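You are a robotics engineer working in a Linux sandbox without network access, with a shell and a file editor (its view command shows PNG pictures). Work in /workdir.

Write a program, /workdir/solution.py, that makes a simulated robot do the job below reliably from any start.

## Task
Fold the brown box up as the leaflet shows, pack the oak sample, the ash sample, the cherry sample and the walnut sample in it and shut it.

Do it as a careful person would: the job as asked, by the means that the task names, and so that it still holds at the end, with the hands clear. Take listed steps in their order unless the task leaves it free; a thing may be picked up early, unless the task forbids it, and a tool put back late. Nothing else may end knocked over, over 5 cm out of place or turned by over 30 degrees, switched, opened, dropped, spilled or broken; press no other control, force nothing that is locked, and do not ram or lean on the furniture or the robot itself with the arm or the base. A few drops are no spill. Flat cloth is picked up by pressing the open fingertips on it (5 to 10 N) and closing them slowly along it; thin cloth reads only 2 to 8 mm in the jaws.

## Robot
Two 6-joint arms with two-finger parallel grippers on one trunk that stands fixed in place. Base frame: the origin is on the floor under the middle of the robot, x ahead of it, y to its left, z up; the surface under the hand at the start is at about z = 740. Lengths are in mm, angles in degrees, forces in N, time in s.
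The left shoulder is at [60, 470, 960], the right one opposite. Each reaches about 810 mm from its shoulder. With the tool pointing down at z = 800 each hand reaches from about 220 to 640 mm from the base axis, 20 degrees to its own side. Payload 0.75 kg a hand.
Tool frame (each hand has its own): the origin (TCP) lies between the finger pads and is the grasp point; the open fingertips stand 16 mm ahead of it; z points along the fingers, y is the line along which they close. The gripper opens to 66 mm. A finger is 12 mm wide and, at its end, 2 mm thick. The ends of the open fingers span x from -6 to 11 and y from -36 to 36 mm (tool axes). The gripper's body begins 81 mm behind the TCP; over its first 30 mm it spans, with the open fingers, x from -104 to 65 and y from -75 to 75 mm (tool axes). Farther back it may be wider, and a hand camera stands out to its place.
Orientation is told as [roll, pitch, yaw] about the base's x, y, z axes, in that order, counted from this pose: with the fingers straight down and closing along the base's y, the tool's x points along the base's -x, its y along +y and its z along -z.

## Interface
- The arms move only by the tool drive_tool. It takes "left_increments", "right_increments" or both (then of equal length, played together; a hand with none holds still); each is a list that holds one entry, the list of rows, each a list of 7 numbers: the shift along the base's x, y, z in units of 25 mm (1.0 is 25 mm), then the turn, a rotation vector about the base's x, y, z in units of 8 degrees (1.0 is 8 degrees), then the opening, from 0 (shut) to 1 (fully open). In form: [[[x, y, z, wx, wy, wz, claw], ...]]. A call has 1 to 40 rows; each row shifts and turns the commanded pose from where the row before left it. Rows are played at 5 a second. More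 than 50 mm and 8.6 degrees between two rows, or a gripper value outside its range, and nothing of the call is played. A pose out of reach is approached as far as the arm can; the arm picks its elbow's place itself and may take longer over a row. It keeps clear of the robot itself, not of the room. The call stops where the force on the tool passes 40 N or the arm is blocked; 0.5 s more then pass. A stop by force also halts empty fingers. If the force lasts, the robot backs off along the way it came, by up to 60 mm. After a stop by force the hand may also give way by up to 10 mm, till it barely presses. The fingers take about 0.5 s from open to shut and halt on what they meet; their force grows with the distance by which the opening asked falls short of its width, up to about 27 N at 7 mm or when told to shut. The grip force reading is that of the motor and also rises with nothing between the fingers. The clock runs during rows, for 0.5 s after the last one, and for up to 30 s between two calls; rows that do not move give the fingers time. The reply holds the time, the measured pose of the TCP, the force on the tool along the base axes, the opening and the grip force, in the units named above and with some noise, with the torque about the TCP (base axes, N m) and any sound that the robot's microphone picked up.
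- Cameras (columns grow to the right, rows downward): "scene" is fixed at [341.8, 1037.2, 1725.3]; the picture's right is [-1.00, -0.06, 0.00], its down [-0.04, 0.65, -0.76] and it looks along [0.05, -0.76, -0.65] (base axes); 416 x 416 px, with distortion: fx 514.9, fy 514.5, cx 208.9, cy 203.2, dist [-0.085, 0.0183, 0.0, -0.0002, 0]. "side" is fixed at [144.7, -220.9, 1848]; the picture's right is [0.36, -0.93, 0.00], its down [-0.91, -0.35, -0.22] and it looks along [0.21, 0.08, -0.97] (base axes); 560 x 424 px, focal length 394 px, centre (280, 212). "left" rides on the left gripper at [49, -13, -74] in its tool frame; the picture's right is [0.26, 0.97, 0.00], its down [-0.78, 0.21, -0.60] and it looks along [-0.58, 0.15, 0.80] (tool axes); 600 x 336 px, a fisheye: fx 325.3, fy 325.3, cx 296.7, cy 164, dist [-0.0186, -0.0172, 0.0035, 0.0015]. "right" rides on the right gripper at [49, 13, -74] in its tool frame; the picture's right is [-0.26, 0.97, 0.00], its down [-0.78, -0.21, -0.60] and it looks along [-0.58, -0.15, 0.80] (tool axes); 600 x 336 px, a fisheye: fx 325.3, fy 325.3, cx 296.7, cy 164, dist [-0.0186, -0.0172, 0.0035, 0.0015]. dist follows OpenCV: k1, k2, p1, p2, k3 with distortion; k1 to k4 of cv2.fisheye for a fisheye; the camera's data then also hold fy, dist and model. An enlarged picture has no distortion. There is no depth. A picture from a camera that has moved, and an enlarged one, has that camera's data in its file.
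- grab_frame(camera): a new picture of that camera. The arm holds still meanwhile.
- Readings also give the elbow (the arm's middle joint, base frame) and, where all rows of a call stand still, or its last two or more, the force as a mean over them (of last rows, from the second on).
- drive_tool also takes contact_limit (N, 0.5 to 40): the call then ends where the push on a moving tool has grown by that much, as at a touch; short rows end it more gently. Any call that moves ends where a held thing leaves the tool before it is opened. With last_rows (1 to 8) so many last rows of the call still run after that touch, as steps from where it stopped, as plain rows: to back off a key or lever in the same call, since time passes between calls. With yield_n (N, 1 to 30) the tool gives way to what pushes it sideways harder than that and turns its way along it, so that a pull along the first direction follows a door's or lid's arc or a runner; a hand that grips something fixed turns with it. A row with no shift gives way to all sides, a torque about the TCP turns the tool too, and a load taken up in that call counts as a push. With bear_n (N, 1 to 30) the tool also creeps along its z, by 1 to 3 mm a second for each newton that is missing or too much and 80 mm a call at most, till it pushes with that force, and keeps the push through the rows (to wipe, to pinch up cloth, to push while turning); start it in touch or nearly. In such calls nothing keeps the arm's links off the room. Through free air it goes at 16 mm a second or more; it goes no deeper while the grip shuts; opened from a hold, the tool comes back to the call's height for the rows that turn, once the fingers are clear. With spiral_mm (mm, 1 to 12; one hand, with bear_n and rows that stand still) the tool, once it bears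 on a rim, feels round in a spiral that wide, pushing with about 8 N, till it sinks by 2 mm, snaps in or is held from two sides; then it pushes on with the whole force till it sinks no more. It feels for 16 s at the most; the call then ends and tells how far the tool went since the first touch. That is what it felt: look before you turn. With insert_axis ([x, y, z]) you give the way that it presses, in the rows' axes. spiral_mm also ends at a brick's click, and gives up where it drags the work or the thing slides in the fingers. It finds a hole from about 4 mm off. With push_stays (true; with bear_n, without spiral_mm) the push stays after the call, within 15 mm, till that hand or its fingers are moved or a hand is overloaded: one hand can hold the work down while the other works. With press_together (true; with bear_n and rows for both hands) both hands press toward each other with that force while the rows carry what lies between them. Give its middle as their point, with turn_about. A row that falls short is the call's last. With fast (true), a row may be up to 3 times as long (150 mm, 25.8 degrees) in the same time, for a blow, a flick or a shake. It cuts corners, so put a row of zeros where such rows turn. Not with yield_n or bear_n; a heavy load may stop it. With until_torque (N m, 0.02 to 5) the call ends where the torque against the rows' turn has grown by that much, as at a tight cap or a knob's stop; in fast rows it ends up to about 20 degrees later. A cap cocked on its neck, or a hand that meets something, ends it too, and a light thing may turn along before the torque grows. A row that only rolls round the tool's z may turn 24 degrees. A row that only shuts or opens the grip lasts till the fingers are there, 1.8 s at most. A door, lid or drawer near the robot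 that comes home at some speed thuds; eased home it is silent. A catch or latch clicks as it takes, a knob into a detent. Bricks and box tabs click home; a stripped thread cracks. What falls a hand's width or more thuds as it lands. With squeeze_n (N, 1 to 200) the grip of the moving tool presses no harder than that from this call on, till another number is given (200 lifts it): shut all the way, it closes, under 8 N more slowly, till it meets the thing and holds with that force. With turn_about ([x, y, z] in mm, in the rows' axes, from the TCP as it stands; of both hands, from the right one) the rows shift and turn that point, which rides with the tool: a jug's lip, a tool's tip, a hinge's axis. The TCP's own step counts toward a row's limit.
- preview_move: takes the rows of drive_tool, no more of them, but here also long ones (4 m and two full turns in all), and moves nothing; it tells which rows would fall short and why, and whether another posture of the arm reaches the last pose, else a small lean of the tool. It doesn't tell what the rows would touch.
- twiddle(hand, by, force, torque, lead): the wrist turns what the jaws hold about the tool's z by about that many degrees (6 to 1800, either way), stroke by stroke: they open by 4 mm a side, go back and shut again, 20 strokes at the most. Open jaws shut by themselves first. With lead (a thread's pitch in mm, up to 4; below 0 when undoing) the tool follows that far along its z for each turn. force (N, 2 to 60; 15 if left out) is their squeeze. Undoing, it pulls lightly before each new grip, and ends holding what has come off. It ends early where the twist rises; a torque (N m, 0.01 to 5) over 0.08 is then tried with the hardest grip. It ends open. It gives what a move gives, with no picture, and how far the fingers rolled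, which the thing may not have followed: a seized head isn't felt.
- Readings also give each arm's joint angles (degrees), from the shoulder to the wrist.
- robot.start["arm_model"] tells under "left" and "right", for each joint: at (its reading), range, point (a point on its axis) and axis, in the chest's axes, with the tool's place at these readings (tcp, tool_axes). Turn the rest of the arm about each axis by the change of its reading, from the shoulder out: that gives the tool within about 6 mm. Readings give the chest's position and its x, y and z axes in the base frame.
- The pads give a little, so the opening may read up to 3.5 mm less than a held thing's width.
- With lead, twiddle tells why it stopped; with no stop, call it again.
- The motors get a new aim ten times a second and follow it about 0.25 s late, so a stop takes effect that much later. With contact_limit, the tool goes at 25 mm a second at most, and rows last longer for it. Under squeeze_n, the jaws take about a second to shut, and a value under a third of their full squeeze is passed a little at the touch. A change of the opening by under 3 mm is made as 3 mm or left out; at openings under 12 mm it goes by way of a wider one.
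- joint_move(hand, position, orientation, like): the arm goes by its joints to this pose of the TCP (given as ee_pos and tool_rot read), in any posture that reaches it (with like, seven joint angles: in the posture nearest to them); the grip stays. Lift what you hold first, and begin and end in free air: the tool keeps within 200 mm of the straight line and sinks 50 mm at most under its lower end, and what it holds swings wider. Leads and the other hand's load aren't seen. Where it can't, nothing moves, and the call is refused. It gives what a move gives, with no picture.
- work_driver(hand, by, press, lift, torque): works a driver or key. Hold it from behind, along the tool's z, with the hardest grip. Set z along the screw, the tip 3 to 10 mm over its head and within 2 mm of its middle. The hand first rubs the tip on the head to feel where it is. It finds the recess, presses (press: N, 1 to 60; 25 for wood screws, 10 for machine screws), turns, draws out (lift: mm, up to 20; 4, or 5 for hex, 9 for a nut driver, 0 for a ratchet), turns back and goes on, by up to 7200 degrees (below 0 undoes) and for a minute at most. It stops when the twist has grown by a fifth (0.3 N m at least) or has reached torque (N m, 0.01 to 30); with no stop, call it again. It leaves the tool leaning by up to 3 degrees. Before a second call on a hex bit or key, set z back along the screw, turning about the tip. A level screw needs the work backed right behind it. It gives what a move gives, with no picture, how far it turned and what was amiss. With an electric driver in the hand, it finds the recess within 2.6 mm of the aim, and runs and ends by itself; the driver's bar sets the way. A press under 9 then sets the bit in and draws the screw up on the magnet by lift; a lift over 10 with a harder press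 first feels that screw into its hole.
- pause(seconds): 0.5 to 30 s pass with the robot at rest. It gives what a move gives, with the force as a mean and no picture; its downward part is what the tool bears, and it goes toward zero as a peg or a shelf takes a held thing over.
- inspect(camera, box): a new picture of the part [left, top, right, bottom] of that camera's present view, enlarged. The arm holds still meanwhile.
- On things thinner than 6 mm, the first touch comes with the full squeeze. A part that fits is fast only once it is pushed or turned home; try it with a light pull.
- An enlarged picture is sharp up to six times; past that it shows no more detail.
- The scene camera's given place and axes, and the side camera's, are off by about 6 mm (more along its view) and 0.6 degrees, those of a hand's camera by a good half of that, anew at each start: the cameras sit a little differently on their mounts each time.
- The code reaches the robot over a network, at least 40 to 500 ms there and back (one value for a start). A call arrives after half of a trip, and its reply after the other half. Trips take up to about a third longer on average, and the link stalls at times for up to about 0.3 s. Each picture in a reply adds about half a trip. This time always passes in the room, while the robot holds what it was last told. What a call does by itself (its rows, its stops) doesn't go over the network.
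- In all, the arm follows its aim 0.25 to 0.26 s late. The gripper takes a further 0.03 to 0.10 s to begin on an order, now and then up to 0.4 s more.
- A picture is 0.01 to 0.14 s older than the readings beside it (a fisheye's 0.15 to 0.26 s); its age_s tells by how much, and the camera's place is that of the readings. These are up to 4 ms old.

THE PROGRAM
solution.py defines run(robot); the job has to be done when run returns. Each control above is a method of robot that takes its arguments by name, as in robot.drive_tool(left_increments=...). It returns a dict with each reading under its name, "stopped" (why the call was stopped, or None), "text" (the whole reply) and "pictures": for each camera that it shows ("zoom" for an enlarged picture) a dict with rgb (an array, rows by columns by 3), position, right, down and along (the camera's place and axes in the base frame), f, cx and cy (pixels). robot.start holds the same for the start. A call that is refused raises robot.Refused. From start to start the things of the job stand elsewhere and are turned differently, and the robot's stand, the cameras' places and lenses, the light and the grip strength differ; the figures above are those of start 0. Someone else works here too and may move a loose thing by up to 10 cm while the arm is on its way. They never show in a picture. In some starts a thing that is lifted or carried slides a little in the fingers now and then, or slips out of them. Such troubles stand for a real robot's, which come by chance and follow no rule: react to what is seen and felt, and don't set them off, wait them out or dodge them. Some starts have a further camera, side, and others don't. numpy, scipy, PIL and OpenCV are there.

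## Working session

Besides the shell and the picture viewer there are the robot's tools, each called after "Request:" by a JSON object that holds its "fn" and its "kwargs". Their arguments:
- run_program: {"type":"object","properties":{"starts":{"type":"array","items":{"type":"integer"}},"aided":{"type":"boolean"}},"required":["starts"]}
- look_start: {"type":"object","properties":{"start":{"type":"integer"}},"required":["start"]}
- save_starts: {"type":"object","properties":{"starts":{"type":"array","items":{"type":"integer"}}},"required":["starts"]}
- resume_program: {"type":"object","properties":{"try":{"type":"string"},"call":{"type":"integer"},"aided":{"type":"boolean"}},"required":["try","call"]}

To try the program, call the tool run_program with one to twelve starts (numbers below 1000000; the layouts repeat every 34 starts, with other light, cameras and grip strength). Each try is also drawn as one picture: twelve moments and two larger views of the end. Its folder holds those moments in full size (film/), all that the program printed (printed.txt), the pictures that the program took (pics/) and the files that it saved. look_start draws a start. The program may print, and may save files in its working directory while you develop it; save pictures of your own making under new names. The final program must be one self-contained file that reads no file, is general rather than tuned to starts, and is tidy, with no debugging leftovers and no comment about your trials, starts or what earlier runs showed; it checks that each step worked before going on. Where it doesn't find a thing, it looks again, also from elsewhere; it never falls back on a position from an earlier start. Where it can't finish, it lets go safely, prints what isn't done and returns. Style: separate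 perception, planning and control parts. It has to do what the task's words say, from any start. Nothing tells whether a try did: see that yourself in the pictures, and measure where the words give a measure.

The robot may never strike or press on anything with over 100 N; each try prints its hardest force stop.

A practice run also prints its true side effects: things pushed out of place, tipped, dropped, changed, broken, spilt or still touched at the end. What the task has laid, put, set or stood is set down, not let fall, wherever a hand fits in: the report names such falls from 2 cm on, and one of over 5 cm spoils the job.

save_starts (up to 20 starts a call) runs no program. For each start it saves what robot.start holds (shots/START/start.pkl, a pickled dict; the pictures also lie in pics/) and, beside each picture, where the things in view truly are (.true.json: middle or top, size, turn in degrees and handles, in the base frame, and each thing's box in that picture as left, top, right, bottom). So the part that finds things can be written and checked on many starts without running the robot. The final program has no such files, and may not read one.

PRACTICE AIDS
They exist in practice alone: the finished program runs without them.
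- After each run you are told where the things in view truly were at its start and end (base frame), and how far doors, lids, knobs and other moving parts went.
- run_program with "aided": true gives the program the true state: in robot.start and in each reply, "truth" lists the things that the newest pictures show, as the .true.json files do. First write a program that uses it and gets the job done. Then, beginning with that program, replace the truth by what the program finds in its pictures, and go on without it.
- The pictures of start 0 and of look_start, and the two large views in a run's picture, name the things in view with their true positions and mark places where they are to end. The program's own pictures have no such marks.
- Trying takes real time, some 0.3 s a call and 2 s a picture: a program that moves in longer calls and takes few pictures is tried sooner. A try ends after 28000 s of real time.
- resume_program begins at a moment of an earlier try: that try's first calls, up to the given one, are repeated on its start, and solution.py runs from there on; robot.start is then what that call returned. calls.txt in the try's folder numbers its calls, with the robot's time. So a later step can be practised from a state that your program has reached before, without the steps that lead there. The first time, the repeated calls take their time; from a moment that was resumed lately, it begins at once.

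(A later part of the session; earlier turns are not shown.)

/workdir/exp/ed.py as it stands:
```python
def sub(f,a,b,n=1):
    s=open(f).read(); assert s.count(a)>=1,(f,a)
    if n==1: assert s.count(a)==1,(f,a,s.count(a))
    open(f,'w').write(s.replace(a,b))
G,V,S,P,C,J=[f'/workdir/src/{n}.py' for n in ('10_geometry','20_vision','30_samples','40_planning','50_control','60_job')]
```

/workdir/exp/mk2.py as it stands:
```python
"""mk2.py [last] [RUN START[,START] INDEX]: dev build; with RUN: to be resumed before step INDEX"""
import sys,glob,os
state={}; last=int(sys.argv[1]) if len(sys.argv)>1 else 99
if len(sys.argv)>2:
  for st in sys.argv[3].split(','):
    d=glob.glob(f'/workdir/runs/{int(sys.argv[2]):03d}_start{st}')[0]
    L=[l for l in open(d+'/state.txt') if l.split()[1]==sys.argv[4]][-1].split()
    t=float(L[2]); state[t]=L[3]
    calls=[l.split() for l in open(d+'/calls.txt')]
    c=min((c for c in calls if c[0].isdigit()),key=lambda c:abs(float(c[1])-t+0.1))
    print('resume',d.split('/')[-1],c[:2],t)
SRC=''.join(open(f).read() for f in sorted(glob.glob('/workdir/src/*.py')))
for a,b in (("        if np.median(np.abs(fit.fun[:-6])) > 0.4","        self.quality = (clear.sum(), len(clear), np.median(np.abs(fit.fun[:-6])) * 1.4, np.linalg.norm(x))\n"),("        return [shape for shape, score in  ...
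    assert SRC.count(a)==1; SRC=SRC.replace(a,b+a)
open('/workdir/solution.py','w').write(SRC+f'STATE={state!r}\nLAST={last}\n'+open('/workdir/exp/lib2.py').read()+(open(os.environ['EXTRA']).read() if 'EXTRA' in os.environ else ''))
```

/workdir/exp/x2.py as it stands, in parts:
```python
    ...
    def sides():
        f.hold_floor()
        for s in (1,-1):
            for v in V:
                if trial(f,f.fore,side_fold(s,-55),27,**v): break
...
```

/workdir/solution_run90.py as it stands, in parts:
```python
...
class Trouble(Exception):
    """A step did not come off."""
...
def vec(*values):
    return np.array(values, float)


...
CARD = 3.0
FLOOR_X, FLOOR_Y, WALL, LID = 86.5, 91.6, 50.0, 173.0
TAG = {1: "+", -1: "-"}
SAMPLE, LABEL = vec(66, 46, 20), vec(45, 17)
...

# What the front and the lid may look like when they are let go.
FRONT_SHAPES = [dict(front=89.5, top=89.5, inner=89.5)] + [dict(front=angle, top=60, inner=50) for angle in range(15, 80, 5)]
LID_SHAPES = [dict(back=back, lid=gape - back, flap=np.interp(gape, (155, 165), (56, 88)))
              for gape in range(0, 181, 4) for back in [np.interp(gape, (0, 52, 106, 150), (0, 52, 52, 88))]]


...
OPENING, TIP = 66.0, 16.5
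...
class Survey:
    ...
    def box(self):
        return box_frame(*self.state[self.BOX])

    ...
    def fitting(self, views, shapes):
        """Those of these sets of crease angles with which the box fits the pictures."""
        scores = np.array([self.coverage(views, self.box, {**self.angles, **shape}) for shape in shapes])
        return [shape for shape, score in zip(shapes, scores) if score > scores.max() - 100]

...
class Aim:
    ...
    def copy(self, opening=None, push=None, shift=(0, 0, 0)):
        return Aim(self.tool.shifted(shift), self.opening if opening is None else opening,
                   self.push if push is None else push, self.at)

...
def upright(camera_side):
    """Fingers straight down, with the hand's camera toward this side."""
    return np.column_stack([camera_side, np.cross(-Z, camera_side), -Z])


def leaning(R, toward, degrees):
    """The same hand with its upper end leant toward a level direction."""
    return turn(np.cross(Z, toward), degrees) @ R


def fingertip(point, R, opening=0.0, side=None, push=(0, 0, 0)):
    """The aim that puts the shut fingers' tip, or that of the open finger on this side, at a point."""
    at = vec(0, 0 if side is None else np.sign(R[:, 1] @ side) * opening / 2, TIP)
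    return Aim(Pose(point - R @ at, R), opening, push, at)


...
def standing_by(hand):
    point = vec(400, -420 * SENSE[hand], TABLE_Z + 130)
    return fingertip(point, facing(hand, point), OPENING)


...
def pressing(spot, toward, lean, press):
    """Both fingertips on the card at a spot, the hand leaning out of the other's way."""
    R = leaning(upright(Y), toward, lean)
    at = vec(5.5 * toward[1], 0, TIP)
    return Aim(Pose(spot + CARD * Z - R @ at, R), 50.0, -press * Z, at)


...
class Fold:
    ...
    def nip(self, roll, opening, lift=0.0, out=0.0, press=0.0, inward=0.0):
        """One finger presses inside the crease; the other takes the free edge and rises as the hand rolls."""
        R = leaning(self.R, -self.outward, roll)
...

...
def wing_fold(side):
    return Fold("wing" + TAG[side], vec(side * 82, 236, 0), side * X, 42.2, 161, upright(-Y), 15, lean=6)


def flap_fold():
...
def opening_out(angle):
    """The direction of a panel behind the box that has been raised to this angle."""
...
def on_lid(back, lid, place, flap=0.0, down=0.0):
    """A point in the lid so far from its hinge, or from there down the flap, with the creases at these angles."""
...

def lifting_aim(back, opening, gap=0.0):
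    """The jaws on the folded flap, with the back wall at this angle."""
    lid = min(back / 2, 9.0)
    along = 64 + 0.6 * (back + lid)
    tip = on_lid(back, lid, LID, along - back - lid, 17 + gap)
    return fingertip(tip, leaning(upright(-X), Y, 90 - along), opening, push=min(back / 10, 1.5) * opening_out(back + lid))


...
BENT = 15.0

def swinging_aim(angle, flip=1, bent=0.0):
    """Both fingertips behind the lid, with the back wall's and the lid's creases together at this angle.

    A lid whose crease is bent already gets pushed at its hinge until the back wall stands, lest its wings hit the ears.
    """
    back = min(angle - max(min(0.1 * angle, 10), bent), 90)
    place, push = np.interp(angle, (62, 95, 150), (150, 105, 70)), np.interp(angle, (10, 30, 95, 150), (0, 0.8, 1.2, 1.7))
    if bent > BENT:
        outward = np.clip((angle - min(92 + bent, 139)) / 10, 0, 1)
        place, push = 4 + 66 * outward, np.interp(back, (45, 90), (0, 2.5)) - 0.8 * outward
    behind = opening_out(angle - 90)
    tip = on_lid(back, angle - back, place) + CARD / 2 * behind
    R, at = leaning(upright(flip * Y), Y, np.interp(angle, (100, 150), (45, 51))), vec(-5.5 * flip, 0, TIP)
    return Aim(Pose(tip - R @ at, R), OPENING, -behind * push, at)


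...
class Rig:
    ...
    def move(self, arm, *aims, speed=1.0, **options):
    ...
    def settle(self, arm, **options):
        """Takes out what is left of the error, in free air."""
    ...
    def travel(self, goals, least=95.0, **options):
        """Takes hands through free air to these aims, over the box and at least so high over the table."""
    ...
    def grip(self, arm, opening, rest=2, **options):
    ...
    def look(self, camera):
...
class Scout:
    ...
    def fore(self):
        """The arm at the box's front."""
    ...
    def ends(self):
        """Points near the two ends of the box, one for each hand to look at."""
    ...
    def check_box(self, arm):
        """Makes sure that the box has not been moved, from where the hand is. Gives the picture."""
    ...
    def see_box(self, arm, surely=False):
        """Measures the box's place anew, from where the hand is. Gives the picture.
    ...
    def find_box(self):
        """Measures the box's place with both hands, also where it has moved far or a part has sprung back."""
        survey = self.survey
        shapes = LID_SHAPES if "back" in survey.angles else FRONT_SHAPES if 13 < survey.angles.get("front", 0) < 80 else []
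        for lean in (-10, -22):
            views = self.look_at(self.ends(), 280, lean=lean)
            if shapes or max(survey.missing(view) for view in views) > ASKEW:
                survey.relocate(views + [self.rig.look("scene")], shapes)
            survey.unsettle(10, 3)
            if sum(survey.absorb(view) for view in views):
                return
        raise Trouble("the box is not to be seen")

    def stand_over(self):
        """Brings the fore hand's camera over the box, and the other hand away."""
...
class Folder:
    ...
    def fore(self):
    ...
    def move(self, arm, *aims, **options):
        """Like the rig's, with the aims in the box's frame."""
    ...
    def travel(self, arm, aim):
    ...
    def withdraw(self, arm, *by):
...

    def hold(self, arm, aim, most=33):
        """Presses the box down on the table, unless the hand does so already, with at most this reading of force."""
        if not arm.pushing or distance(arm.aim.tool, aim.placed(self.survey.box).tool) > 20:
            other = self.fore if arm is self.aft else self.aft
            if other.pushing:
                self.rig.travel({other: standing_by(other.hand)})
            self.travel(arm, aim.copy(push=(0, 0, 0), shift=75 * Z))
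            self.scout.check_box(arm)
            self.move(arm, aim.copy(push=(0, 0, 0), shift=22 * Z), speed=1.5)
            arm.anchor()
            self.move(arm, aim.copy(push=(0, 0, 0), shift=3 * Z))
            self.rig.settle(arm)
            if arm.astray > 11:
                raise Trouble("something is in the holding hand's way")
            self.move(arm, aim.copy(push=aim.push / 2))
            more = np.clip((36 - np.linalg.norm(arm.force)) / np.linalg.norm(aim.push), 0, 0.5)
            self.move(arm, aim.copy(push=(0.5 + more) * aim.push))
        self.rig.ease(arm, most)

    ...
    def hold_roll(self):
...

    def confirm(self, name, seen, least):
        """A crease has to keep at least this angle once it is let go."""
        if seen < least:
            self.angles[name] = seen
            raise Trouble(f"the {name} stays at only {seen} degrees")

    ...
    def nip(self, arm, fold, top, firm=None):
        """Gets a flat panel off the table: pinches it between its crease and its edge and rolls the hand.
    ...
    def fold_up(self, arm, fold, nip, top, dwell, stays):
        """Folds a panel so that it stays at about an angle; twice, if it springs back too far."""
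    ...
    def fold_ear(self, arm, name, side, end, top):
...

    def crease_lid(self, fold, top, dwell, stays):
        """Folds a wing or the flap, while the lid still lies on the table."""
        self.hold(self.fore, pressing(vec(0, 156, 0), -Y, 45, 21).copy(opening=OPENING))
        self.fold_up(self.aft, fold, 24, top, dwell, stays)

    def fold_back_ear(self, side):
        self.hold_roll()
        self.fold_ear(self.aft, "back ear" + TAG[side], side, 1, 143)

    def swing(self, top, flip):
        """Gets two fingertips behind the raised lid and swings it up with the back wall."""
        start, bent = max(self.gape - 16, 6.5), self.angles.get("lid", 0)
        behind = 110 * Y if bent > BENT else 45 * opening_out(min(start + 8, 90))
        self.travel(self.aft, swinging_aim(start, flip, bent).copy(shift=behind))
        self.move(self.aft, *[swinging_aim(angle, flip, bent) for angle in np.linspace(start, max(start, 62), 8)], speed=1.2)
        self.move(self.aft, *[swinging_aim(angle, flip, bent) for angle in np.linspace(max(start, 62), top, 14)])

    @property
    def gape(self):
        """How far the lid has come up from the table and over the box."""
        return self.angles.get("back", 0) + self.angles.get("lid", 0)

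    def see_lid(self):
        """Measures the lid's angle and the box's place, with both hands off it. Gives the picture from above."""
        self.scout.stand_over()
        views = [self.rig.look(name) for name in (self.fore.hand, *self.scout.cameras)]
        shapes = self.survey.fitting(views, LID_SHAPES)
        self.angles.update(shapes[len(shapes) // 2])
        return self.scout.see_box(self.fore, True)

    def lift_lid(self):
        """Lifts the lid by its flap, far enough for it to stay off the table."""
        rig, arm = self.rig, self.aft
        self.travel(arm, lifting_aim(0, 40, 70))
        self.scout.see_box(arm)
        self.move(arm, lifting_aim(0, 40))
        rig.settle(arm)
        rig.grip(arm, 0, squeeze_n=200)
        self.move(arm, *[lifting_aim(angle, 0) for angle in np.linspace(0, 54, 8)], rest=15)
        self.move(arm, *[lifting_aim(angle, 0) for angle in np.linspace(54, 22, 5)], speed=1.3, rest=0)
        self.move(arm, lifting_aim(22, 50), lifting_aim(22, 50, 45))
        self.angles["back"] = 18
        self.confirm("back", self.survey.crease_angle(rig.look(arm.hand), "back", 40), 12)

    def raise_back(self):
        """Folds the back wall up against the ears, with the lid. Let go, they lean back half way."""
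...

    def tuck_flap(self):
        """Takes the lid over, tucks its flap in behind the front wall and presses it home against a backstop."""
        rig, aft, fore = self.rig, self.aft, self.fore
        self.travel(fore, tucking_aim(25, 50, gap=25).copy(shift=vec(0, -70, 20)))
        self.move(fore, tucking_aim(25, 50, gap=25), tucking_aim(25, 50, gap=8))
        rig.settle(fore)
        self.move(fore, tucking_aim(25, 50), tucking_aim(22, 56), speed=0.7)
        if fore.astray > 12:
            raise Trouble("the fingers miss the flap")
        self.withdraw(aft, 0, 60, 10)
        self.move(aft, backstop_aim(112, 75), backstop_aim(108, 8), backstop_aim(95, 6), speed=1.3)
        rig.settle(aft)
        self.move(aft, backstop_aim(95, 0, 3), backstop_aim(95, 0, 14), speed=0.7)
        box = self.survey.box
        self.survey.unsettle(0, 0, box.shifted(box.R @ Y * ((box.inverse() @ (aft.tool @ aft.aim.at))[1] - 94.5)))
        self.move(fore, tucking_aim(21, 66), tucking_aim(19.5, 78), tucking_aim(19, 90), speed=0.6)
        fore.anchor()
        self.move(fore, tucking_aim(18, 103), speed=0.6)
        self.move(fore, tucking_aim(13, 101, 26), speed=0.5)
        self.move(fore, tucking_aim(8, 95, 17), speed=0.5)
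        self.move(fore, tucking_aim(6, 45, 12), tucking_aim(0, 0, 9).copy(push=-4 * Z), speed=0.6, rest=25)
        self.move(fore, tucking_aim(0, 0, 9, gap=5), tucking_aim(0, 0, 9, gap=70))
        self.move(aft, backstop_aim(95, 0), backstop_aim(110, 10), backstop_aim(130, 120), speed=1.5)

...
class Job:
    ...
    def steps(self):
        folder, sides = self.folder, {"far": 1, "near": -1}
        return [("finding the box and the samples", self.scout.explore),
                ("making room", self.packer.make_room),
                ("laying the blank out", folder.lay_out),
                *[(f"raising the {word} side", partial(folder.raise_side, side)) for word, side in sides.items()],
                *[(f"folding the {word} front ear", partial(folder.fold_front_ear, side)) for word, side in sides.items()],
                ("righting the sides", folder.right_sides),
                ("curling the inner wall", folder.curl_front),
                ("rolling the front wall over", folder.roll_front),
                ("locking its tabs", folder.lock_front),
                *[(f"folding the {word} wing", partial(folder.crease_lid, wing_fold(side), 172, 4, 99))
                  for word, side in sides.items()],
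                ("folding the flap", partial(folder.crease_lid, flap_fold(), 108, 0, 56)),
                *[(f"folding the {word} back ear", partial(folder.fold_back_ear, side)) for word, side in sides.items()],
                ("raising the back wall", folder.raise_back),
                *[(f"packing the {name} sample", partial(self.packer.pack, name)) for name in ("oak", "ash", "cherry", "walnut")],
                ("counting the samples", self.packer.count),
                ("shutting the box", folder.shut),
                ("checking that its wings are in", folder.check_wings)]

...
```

```bash
cd /workdir && sed -n 135,219p src/40_planning.py; cat exp/dry2.py; ls runs/086_start*/state.txt runs/073_start*/state.txt runs/077_start*/state.txt | tr '\n' ' '
```

```text
    return Aim(Pose(point - R @ (vec(49, 0, -74) + distance * vec(-0.5, 0, 0.865)), R), OPENING)


def standing_by(hand):
    point = vec(400, -420 * SENSE[hand], TABLE_Z + 130)
    return fingertip(point, facing(hand, point), OPENING)


def between(start, end, t):
    return box_frame(*(start.p + t * (end.p - start.p))[:2], start.yaw + t * wrap(end.yaw - start.yaw))


def working_place(box):
    """Where the blank is folded: square to the robot, within reach of both hands."""
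    return box_frame(397, -66, 2) if box.R[1, 1] > 0 else box_frame(397, 66, 178)


def sliding_aims(hand, points, opening, press):
    """Aims that slide a thing along these points by pressing on it, or None if the arm cannot."""
    push = press * (0.35 * unit(points[-1] - points[0] + 1e-6 * X) - Z)

    def aim(point, lean):
        return fingertip(point, facing(hand, (points[0] + points[-1]) / 2, lean), opening, push=push)

    first, last = ([lean for lean in (0, 10, -10, 20, -20, 30, -30, 40, 45) if comfortable(hand, aim(point, lean).tool)]
                   for point in (points[0], points[-1]))
    leans = min(((a, b) for a in first for b in last if abs(a - b) <= 20), key=np.ptp, default=None)
    return leans and [aim(point, lean) for point, lean in zip(points, np.linspace(*leans, len(points)))]


def dragging_aims(hand, frames, ys):
    """Aims that drag the blank through these frames, by the first spot at these ys that stays over the table."""
    for spot in (vec(x, y, CARD) for y in ys for x in (0, 60, -60, 100, -100)):
        points = [frame @ spot for frame in frames]
        aims = points[0][0] > 275 and sliding_aims(hand, points, 0, 8)
        if aims:
            return aims
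    raise Trouble(f"the {hand} hand cannot reach the blank")


def work_zone(start, end):
    """What the blank sweeps on its way from one pose to another, and what the fingers need in front of it."""
    outlines = [np.insert(np.array(panel[3], float), 2, 0, axis=1) for panel in PANELS.values()]
    return ([between(start, end, t) @ outline for t in np.linspace(0, 1, 16) for outline in outlines]
            + [end @ [(-30, -230, 0), (30, -230, 0), (0, 0, 0)]])


# How far the hand leans along a sample, and the opening that leaves room for its neighbours.
GRIP_LEAN, NARROW = 10.0, 56.0


def gripping_aim(hand, sample, opening=OPENING):
    """The jaws across a sample, the hand leaning along it; None if the arm cannot take it where it lies."""
    along = sample.R[:, 0] * np.sign(sample.R[:, 0] @ (SHOULDER[hand] - sample.p))
    for side in (along, -along):
        aim = fingertip(sample.p + 8 * Z, leaning(upright(side), side, GRIP_LEAN), opening)
        if comfortable(hand, aim.tool):
            return aim
    return None


def sample_view(hand, sample):
    """The aim from which to measure a sample: with the hand turned as for the grip, else as steep as the arm can."""
    middle, grip = sample.p + SAMPLE[2] / 2 * Z, gripping_aim(hand, sample)
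    for R in ([grip.tool.R] if grip else []) + [facing(hand, middle, lean) for lean in (0, -15, -30, 10, 20, 30)]:
        for distance in (230, 290):
            aim = viewing(middle, R, distance)
            if comfortable(hand, aim.tool):
                return aim
    raise Trouble(f"the {hand} hand cannot look at {np.round(middle)}")


def parking_place(chart, hand, sample, taken):
    """The nearest place, away from the cells that are taken, where a sample is easy to get at."""
    ground = chart.GROUND
    reach = np.linalg.norm((ground - SHOULDER[hand])[..., :2], axis=2)
    room = np.minimum.reduce([chart.room(taken) - 75, reach - 360, 520 - reach, ground[..., 0] - 320, 520 - ground[..., 0]])
    cost = np.linalg.norm(ground - sample.p, axis=2) + 30 * np.maximum(-room, 0)
    for point in ground.reshape(-1, 3)[np.argsort(cost, axis=None)[:600:3]]:
        place = Pose(point, facing(hand, point) @ TOOL_DOWN)
        if gripping_aim(hand, place):
            return place
    raise Trouble("there is no room on the table")


"""kinematic dry run of the whole job: dry2.py layouts steps"""
import sys,signal
exec(open('/workdir/exp/dev.py').read())
from scipy.spatial import cKDTree
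signal.alarm(550)
src=open('/workdir/exp/dry.py').read(); exec(src[src.index('def _box'):src.index('M={}')])
M={}
def _m(k,v): M[k]=min(M.get(k,1e9),float(v))
LIM=dict(pitch=18,range=5,elbow=16,body=8,hull=15,leaf=-10,gap=35); LIM['-step']=-14
def _tag():
    f=sys._getframe(2); names=[]
    while f:
        n=f.f_code.co_name
        if n not in ('move','travel','play','<listcomp>','shift','look_at') and 'self' in f.f_locals: names.append(n)
        f=f.f_back
    return '<'.join(names[:2])
def _play(self,ways,rest=1,**o):
    if not ways: return
    count=max(len(a) for a in ways.values())+rest; tag=_tag(); self.clicks=2
    for i in range(count):
        for arm,aims in ways.items():
            before=arm.order.copy(); arm.rows([aims[min(i,len(aims)-1)]]); arm.joints=arm.goal
            arm.width=44.5 if (tag=='grip<take' or arm.width==44.5) and arm.opening==0 else max(arm.opening,55*(o.get('squeeze_n')==10 or 'nip' in tag))
            h=arm.hand[0]
            for q in (arm.goal,arm.order):
                _m(h+'pitch',q[4]); _m(h+'range',np.minimum(q-JOINT_RANGE[:,0],JOINT_RANGE[:,1]-q).min()); _m(h+'elbow',q[2]-11.3)
                P=arm_chain(arm.hand,q)[0]@BODY; low=P[P[:,2]<890]
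                if len(low): _m(h+'body',low[:,0].min()-177)
                if q is arm.goal:
                    _m(h+'hull',P[:,2].min()-TABLE_Z); P=P[np.abs(P[:,1])<300]
                    if len(P): _m(h+'leaf',590-(P[:,0]-0.45*(P[:,2]-740)).max())
            _m(h+'-step',-np.abs(arm.order-before).max())
        if (i%3==0 or i==count-1) and np.linalg.norm(np.subtract(*[a.tool.p for a in self.arms.values()]))<400:
            A,B=(np.vstack(cloud(a.hand,a.goal,a.width)) for a in self.arms.values())
            _m('gap',cKDTree(A).query(B,distance_upper_bound=150)[0].min())
    CLOCK[0]+=count*.2+.9
    bad={k:round(v) for k,v in M.items() if v<LIM[k if k=='gap' else k[1:]]}
    if bad: print('   ',tag,bad)
    M.clear()
Rig.play=_play; Rig.settle=lambda *a,**k:None; Arm.anchor=lambda *s:None
class Fake:
    Refused=KeyError
    def pause(s,**k): return s.start
def rng(a): return [i for p in a.split(',') for i in range(int(p.split('-')[0]),int(p.split('-')[-1])+1)]
_absorb=Survey.absorb
def _see_sample(self,name):
    guess=self.samples[name]; arm=self.arm_at(guess.p)
    self.rig.travel({arm:sample_view(arm.hand,guess)}); return arm
Scout.see_sample=_see_sample
samples_in_box=lambda *a:[None]*4
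Survey.missing=lambda s,v:0; Survey.crease_angle=Survey.ear_angle=lambda s,*a:100
Survey.fitting=lambda s,v,sh:[sh[0]] if sh is FRONT_SHAPES else [dict(back=35,lid=0) if 'BENT' not in os.environ or job.scout.samples else dict(back=52,lid=54)] if s.angles.get('lid',0)<1 else [sh[-1]]
for s in rng(sys.argv[1]):
    r=Fake(); r.start=pickle.load(open(f'/workdir/shots/{s}/start.pkl','rb')); CLOCK=[0]
    job=Job(r); rig=job.rig; J={h:a.joints for h,a in rig.arms.items()}; V={n:View(p,n,J.get(n)) for n,p in r.start['pictures'].items()}
    Rig.look=lambda self,c: V[c]
    n=[0]
    def _a(self,v,*a):
        n[0]+=1; return _absorb(self,v) if n[0]<=4 else True
    Survey.absorb=_a
    steps=job.steps(); scout=job.scout; print('layout',s)
    try:
        for i in rng(sys.argv[2]):
            before=dict(scout.samples); steps[i][1]()
            if len(sys.argv)>3 and i in rng(sys.argv[3]): print('  recover after',i); rig.let_go(); rig.survey.state[36:]+=(-60,50,10); job.recover(12); scout.overview()
            if i==0: scout.fixed&=(np.abs(Chart.GROUND[...,1])>640)|(Chart.GROUND[...,0]<230)|((Chart.GROUND[...,0]>600)&(np.abs(Chart.GROUND[...,1])<260))
            if i==1: print('   moved',[(n,before[n].p[:2].round(),p.p[:2].round()) for n,p in scout.samples.items() if p is not before[n]])
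    except Trouble as e: print('   TROUBLE',i,e)
    print('   time',round(CLOCK[0]))
runs/073_start116025/state.txt runs/073_start330749/state.txt runs/073_start387778/state.txt runs/073_start472271/state.txt runs/073_start503852/state.txt runs/073_start504597/state.txt runs/073_start520952/state.txt runs/073_start583100/state.txt runs/073_start599255/state.txt runs/073_start630378/state.txt runs/073_start70706/state.txt runs/073_start887228/state.txt runs/077_start138412/state.txt runs/077_start230038/state.txt runs/077_start278149/state.txt runs/077_start291780/state.txt runs/077_start335885/state.txt runs/077_start373313/state.txt runs/077_start540643/state.txt runs/077_start540787/state.txt runs/077_start557616/state.txt runs/077_start900515/state.txt runs/077_start926633/state.txt runs/086_start23588/state.txt runs/086_start363935/state.txt runs/086_start44769/state.txt runs/086_start569754/state.txt runs/086_start629882/state.txt runs/086_start798688/state.txt runs/086_start838161/state.txt runs/086_start866567/state.txt runs/086_start876789/state.txt runs/086_start87839/state.txt runs/086_start892053/state.txt runs/086_start943564/state.txt 
```

```bash
cd /workdir && python3 - <<'EOF'
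exec(open('exp/ed.py').read())
sub(G, '''# What the front and the lid may look like when they are let go.
FRONT_SHAPES = [dict(front=89.5, top=89.5, inner=89.5)] + [dict(front=angle, top=60, inner=50) for angle in range(15, 80, 5)]
LID_SHAPES = [dict(back=back, lid=gape - back, flap=np.interp(gape, (155, 165), (56, 88)))
              for gape in range(0, 181, 4) for back in [np.interp(gape, (0, 52, 106, 150), (0, 52, 52, 88))]]
''', '''# What the front may look like when it is let go.
FRONT_SHAPES = [dict(front=89.5, top=89.5, inner=89.5)] + [dict(front=angle, top=60, inner=50) for angle in range(15, 80, 5)]


def lid_shapes(angles):
    """What the lid of a box folded like this may look like when it is let go."""
    return [dict(back=back, lid=gape - back, flap=np.interp(gape, (155, 165), (min(angles.get("flap", 0), 56), 88)))
            for gape in range(0, 181, 4) for back in [np.interp(gape, (0, 52, 106, 150), (0, 52, 52, 88))]]
''')
sub(J, '''        shapes = LID_SHAPES if "back" in survey.angles else FRONT_SHAPES if 13 < survey.angles.get("front", 0) < 80 else []
''', '''        angles = survey.angles
        shapes = lid_shapes(angles) if "back" in angles else FRONT_SHAPES if 13 < angles.get("front", 0) < 80 else []
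''')
sub(J, '''        survey = self.survey
        angles = survey.angles
''', '''        survey, angles = self.survey, self.survey.angles
''')
sub(J, "self.survey.fitting(views, LID_SHAPES)", "self.survey.fitting(views, lid_shapes(self.angles))")
sub(P, "vec(side * 82, 236, 0)", "vec(side * 82, 254, 0)")
sub(P, '''and what the fingers need in front of it."""''', '''and what the fingers need at its ends."""''')
sub(P, '''            + [end @ [(-30, -230, 0), (30, -230, 0), (0, 0, 0)]])''', '''            + [end @ [(-30, -230, 0), (30, -230, 0), (20, 380, 0), (-20, 380, 0)]])''')
sub(P, '''def lifting_aim(back, opening, gap=0.0):''', '''def under_flap(tip, lean, push=(0, 0, 0)):
    """The outer fingertip at a point, the hand leaning away from the lid's end."""
    return fingertip(tip, leaning(upright(-X), Y, lean), OPENING, Y, push)


def hoisting_aim(angle, gap=0.0, effort=1.0):
    """The outer finger under the flat flap and, as the lid rises to this angle, ever deeper behind the lid."""
    lid, lean = min(0.4 * angle, 10), np.interp(angle, (12, 30, 60, 100), (35, 50, 50, 30))
    edge = on_lid(angle - lid, lid, LID, 10, 41.6 + gap) + CARD / 2 * opening_out(angle - 90)
    tip = edge - np.interp(angle, (20, 50), (13, 55)) * opening_out(max(83.5 - lean, angle + 7))
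    return under_flap(tip, lean, effort * (0.8 * opening_out(angle + 90) - np.interp(angle, (0, 15), (1.5, 0)) * Y))


def lifting_aim(back, opening, gap=0.0):''')
sub(P, "def swinging_aim(angle, flip=1, bent=0.0):", "def swinging_aim(angle, bent):")
sub(P, "    R, at = leaning(upright(flip * Y), Y, np.interp(angle, (100, 150), (45, 51))), vec(-5.5 * flip, 0, TIP)", "    R, at = leaning(upright(-Y), Y, np.interp(angle, (100, 150), (45, 51))), vec(5.5, 0, TIP)")

sub(J, "    def hold(self, arm, aim, most=33):", "    def hold(self, arm, aim, most=33, above=75):")
sub(J, "shift=75 * Z))\n            self.scout.check_box(arm)", "shift=above * Z))\n            self.scout.check_box(arm)")
sub(J, '''    def confirm(self, name, seen, least):''', '''    def hold_lid(self):
        """Presses the lid flat on the table, while the samples' weight keeps the box down."""
        self.hold(self.fore, pressing(vec(0, 160, 0), -Y, 38, 21).copy(opening=OPENING), above=110)
        self.angles.update(back=0, lid=0)

    def confirm(self, name, seen, least):''')
s=open(J).read()
a=s.index('    def crease_lid(self'); b=s.index('    def tuck_flap(self')
s=s[:a]+'''    def fold_back_ear(self, side):
        self.hold_roll()
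        self.fold_ear(self.aft, "back ear" + TAG[side], side, 1, 143)

    @property
    def gape(self):
        """How far the lid has come up from the table and over the box."""
        return self.angles.get("back", 0) + self.angles.get("lid", 0)

    def see_lid(self):
        """Measures the lid's angle and the box's place, with both hands off it. Gives the picture from above."""
        self.scout.stand_over()
        views = [self.rig.look(name) for name in (self.fore.hand, *self.scout.cameras)]
        shapes = self.survey.fitting(views, lid_shapes(self.angles))
        self.angles.update(shapes[len(shapes) // 2])
        return self.scout.see_box(self.fore, True)

    def raise_back(self):
        """Folds the back wall up against the ears, with a finger behind the lid. Let go, they lean back half way."""
        rig, arm, start = self.rig, self.aft, max(self.gape - 8, 3)
        self.travel(arm, hoisting_aim(start, 70, 0).copy(shift=60 * Z))
        self.hold(self.fore, pressing(vec(0, -45, 0), -Y, 10, 18))
        if self.gape < 8:
            self.nip(arm, flap_fold(), 26)
            self.move(arm, under_flap(vec(0, 363, 6), 35), under_flap(vec(0, 363, 0), 35, -3 * Z),
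                      under_flap(vec(0, 349, 0), 35, -3 * (Y + Z)), speed=0.6)
        else:
            self.move(arm, hoisting_aim(start, 70, 0))
        self.angles.update(back=35, flap=10)
        self.move(arm, *[hoisting_aim(angle) for angle in np.linspace(start, 50, 12)], speed=0.7)
        self.move(arm, *[hoisting_aim(angle) for angle in np.linspace(50, 100, 10)], rest=10)
        self.move(arm, *[hoisting_aim(angle, effort=0) for angle in np.linspace(100, 35, 10)], hoisting_aim(35, 90, 0), speed=1.4)
        self.see_lid()
        self.confirm("back", self.angles["back"], 20)
        rig.travel({self.fore: standing_by(self.fore.hand)})

    def crease_lid(self, fold, top, dwell, stays):
        """Folds a wing or the flap, with the lid laid back on the table."""
        self.hold_lid()
        self.fold_up(self.aft, fold, 24, top, dwell, stays)

    def lift_lid(self):
        """Lifts the lid by its flap, far enough for it to stay off the table."""
        rig, arm = self.rig, self.aft
        self.hold_lid()
        self.travel(arm, lifting_aim(0, 40, 70))
        self.scout.see_box(arm)
        self.move(arm, lifting_aim(0, 40))
        rig.settle(arm)
        rig.grip(arm, 0, squeeze_n=200)
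        self.hold(self.fore, pressing(vec(0, -32, SAMPLE[2]), -Y, 10, 14))
        self.angles["back"] = 30
        self.move(arm, *[lifting_aim(angle, 0) for angle in np.linspace(0, 66, 10)], rest=15)
        self.move(arm, *[lifting_aim(angle, 0) for angle in np.linspace(66, 30, 5)], speed=1.3, rest=0)
        self.move(arm, lifting_aim(30, 50), lifting_aim(30, 50, 45))
        self.see_lid()
        self.confirm("back", self.angles["back"], 16)

    def lower_lid(self):
        """Gets two fingertips behind the lid, swings it over the box until its wings are inside, and keeps it there."""
        arm, start, bent = self.aft, max(self.gape - 16, 6.5), self.angles["lid"]
        steep, middle = max(start, 62), float(np.clip(102 + bent, 134, 149))
        if self.gape < 140:
            self.hold_roll()
        self.travel(arm, swinging_aim(start, bent).copy(shift=110 * Y if bent > BENT else 45 * opening_out(min(start + 8, 90))))
        self.move(arm, *[swinging_aim(angle, bent) for angle in np.linspace(start, steep, 8)], speed=1.2)
        self.move(arm, *[swinging_aim(angle, bent) for angle in np.linspace(steep, middle, 14)])
        self.withdraw(self.fore, 0, -80, 60)
        self.move(arm, *[swinging_aim(angle, bent) for angle in np.linspace(middle, 155, 5)], speed=0.7)
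        self.angles.update(back=88, lid=67)
        if arm.astray > 9:
            raise Trouble("the lid's wings do not go in")

'''+s[b:]
open(J,'w').write(s)
sub(J, '''                *[(f"folding the {word} wing", partial(folder.crease_lid, wing_fold(side), 172, 4, 99))
                  for word, side in sides.items()],
                ("folding the flap", partial(folder.crease_lid, flap_fold(), 108, 0, 56)),
''', '')
sub(J, '''                ("shutting the box", folder.shut),
''', '''                *[(f"folding the {word} wing", partial(folder.crease_lid, wing_fold(side), 172, 4, 99))
                  for word, side in sides.items()],
                ("folding the flap", partial(folder.crease_lid, flap_fold(), 108, 0, 56)),
                ("lifting the lid", folder.lift_lid),
                ("shutting the box", folder.shut),
''')
EOF
grep -n "LID_SHAPES" -r src exp/*.py | cut -c1-120; sed -i 's/^Survey.fitting=.*/Survey.fitting=lambda s,v,sh:[sh[0]] if sh is FRONT_SHAPES else [dict(back=28,lid=0)] if s.angles.get("lid",0)<1 else [sh[-1]]/' exp/dry2.py; timeout 500 python3 exp/dry2.py 0,17 0-24
```

```text
exp/reloc.py:10:    shapes=LID_SHAPES if 'back' in s.angles else FRONT_SHAPES if 13<s.angles.get('front',0)<80 else []
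layout 0
   TROUBLE 1 the ash sample does not come into reach
   time 107
layout 17
   TROUBLE 1 the cherry sample does not come into reach
   time 109
```

```bash
cd /workdir && sed -i 's/; arm.joints=arm.goal$/; arm.joints=arm.goal; arm.force=vec(0,0,11.*("slide" in tag and arm.pushing))/' exp/dry2.py && timeout 500 python3 exp/dry2.py 0,17 0-24
```

```text
layout 0
   moved [('oak', array([440., 340.]), array([456., 372.])), ('ash', array([ 272., -340.]), array([ 273., -390.]))]
    right_sides {'gap': 21}
    roll<nip {'gap': 26}
    nip<fold_up {'gap': 26}
    sweep<fold_up {'gap': 22}
    sweep<fold_up {'gap': 22}
    sweep<fold_up {'gap': 23}
    sweep<fold_up {'gap': 23}
    sweep<fold_up {'gap': 23}
    sweep<fold_up {'gap': 23}
    sweep<fold_up {'gap': 22}
    lift<sweep {'gap': 25}
    roll<nip {'gap': 26}
    nip<fold_up {'gap': 26}
    sweep<fold_up {'gap': 23}
    sweep<fold_up {'gap': 24}
    sweep<fold_up {'gap': 24}
    sweep<fold_up {'gap': 24}
    sweep<fold_up {'gap': 24}
    sweep<fold_up {'gap': 24}
    sweep<fold_up {'gap': 24}
    lift<sweep {'gap': 27}
    sweep<fold_up {'gap': 34}
    sweep<fold_up {'gap': 33}
    sweep<fold_up {'gap': 32}
    sweep<fold_up {'gap': 32}
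    withdraw<fold_up {'gap': 25}
    lift_lid {'gap': 34}
    lift_lid {'lrange': 4, 'lelbow': 8}
   time 912
layout 17
   moved [('ash', array([ 464., -336.]), array([ 496., -352.])), ('cherry', array([252., 208.]), array([420., 504.]))]
    right_sides {'gap': 27}
    roll<nip {'gap': 32}
    nip<fold_up {'gap': 33}
    sweep<fold_up {'gap': 28}
    sweep<fold_up {'gap': 28}
    sweep<fold_up {'gap': 28}
    sweep<fold_up {'gap': 28}
    sweep<fold_up {'gap': 28}
    sweep<fold_up {'gap': 28}
    sweep<fold_up {'gap': 28}
    lift<sweep {'gap': 29}
    roll<nip {'gap': 29}
    nip<fold_up {'gap': 29}
    sweep<fold_up {'gap': 28}
    sweep<fold_up {'gap': 28}
    sweep<fold_up {'gap': 28}
    sweep<fold_up {'gap': 28}
    sweep<fold_up {'gap': 28}
    sweep<fold_up {'gap': 28}
    sweep<fold_up {'gap': 28}
    lift<sweep {'gap': 28}
    withdraw<fold_up {'gap': 30}
    lift_lid {'rrange': 3, 'relbow': 8}
   time 926
```

```bash
cd /workdir && sed -i 's/np.linspace(0, 66, 10)/np.linspace(0, 56, 8)/; s/np.linspace(66, 30, 5)/np.linspace(56, 26, 5)/; s/lifting_aim(30, 50), lifting_aim(30, 50, 45)/lifting_aim(26, 50), lifting_aim(26, 50, 45)/; s/self.angles\["back"\] = 30$/self.angles["back"] = 26/' src/60_job.py && for s in 23588 363935 44769 569754 629882 87839; do echo $s $((s%34)) $(grep -c "While\|STOP" runs/086_start$s/out.txt) $(grep "^== 11" runs/086_start$s/out.txt | cut -c1-50); done; python3 exp/mk2.py 24 86 23588 11
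```

```text
23588 26 2 == 11 folding the far wing real 565 oak[389, 420,
363935 33 1 == 11 folding the far wing real 483 oak[483, 360,
44769 25 4 == 11 folding the far wing real 671 oak[383, 495,
569754 16 4 == 11 folding the far wing real 606 oak[491, 357,
629882 32 1 == 11 folding the far wing real 471 oak[406, 378,
87839 17 4 == 11 folding the far wing real 564 oak[486, 413,
resume 086_start23588 ['203', '449.9'] 449.9
```

Request:
{"fn": "resume_program", "kwargs": {"try": "086_start23588", "call": 203, "aided": true}}

```text
start 23588: the program ran to its end; ended at 1383 s after 401 calls; force stops 2, the hardest at 40 N; side effects: none; picture: runs/091_start23588/film.png
truly, at the start (base frame, mm): brown box middle [336.0, -14.0, 741.0], turned 28.0 degrees; oak sample middle [389.0, 420.0, 750.0], turned -113.0 degrees; brown box inside top [336.0, -12.0, 743.0], turned 28.0 degrees; ash sample middle [401.0, -345.0, 750.0], turned 4.0 degrees; cherry sample middle [426.0, 293.0, 750.0], turned -124.0 degrees; walnut sample middle [609.0, -286.0, 750.0], turned -19.0 degrees; brown box left front ear middle [294.0, -170.0, 741.0], turned to -0.0 degrees (shut 90.0, open 0.0); brown box front wall middle [392.0, -117.0, 741.0], turned to -0.0 degrees (shut 90.0, open 0.0); brown box wall top middle [405.0, -142.0, 741.0], turned to -0.0 degrees (shut 90.0, open 0.0); brown box inner wall middle [418.0, -166.0, 741.0], turned to 0.0 degrees (shut 90.0, open 0.0); brown box left side middle [238.0, -67.0, 741.0], turned to 0.0 degrees (shut 90.0, open 0.0); brown box right back ear middle [379.0, 141.0, 741.0], turned to 0.0 degrees (shut 90.0, open 0.0); brown box right lid wing middle [316.0, 238.0, 741.0], turned to 0.0 degrees (shut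 90.0, open 0.0); brown box right front ear middle [490.0, -65.0, 741.0], turned to -0.0 degrees (shut 90.0, open 0.0); brown box back wall middle [281.0, 89.0, 741.0], turned to -0.0 degrees (shut 90.0, open 0.0); brown box lid middle [228.0, 187.0, 741.0], turned to 0.0 degrees (shut 90.0, open 0.0)
truly, at the end (base frame, mm): brown box middle [392.0, -129.0, 741.0], turned 3.0 degrees; oak sample middle [428.0, -109.0, 753.0], turned 86.0 degrees; brown box inside top [392.0, -127.0, 743.0], turned 3.0 degrees; ash sample middle [420.0, -175.0, 753.0], turned 86.0 degrees; cherry sample middle [351.0, -114.0, 753.0], turned 97.0 degrees; walnut sample middle [363.0, -179.0, 753.0], turned 97.0 degrees; brown box wall top middle [397.0, -217.0, 791.0], turned to 90.9 degrees (shut 90.0, open 0.0); brown box front wall middle [397.0, -220.0, 767.0], turned to 89.4 degrees (shut 90.0, open 0.0); brown box inner wall middle [397.0, -213.0, 767.0], turned to 88.7 degrees (shut 90.0, open 0.0); brown box left side middle [306.0, -133.0, 767.0], turned to 89.3 degrees (shut 90.0, open 0.0); brown box right side middle [479.0, -124.0, 767.0], turned to 89.3 degrees (shut 90.0, open 0.0); brown box lid flap middle [388.0, -58.0, 936.0], turned to 63.0 degrees (shut 90.0, open 0.0); brown box left lid wing middle [310.0, -39.0, 847.0], turned to 102.6 degrees (shut 90.0, open 0.0); brown box right lid wing middle [465.0, -31.0, 847.0], turned to 102.8 degrees (shut 90.0, open 0.0); brown box left back ear middle [329.0, -43.0, 767.0], turned to 88.4 degrees (shut 90.0, open 0.0); brown box right back ear middle [446.0, -37.0, 767.0], turned to 89.7 degrees (shut 90.0, open 0.0)
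truly, parts that move: brown box left front ear turns from 90 (shut) to 0 (open) degrees: -0 at the start, -29 to 140.7 on the way, 89.6 at the end; brown box front wall turns from 90 (shut) to 0 (open) degrees: -0 at the start, -0.2 to 90.5 on the way, 89.4 at the end; brown box wall top turns from 90 (shut) to 0 (open) degrees: -0 at the start, -0 to 106.4 on the way, 90.9 at the end; brown box inner wall turns from 90 (shut) to 0 (open) degrees: 0 at the start, -0.1 to 109 on the way, 88.7 at the end; brown box left side turns from 90 (shut) to 0 (open) degrees: 0 at the start, 0 to 147.1 on the way, 89.3 at the end; brown box right back ear turns from 90 (shut) to 0 (open) degrees: 0 at the start, -32.1 to 154.3 on the way, 89.7 at the end; brown box right lid wing turns from 90 (shut) to 0 (open) degrees: 0 at the start, -0.1 to 172 on the way, 102.8 at the end; brown box right front ear turns from 90 (shut) to 0 (open) degrees: -0 at the start, -32.2 to 148.2 on the way, 89.6 at the end
```

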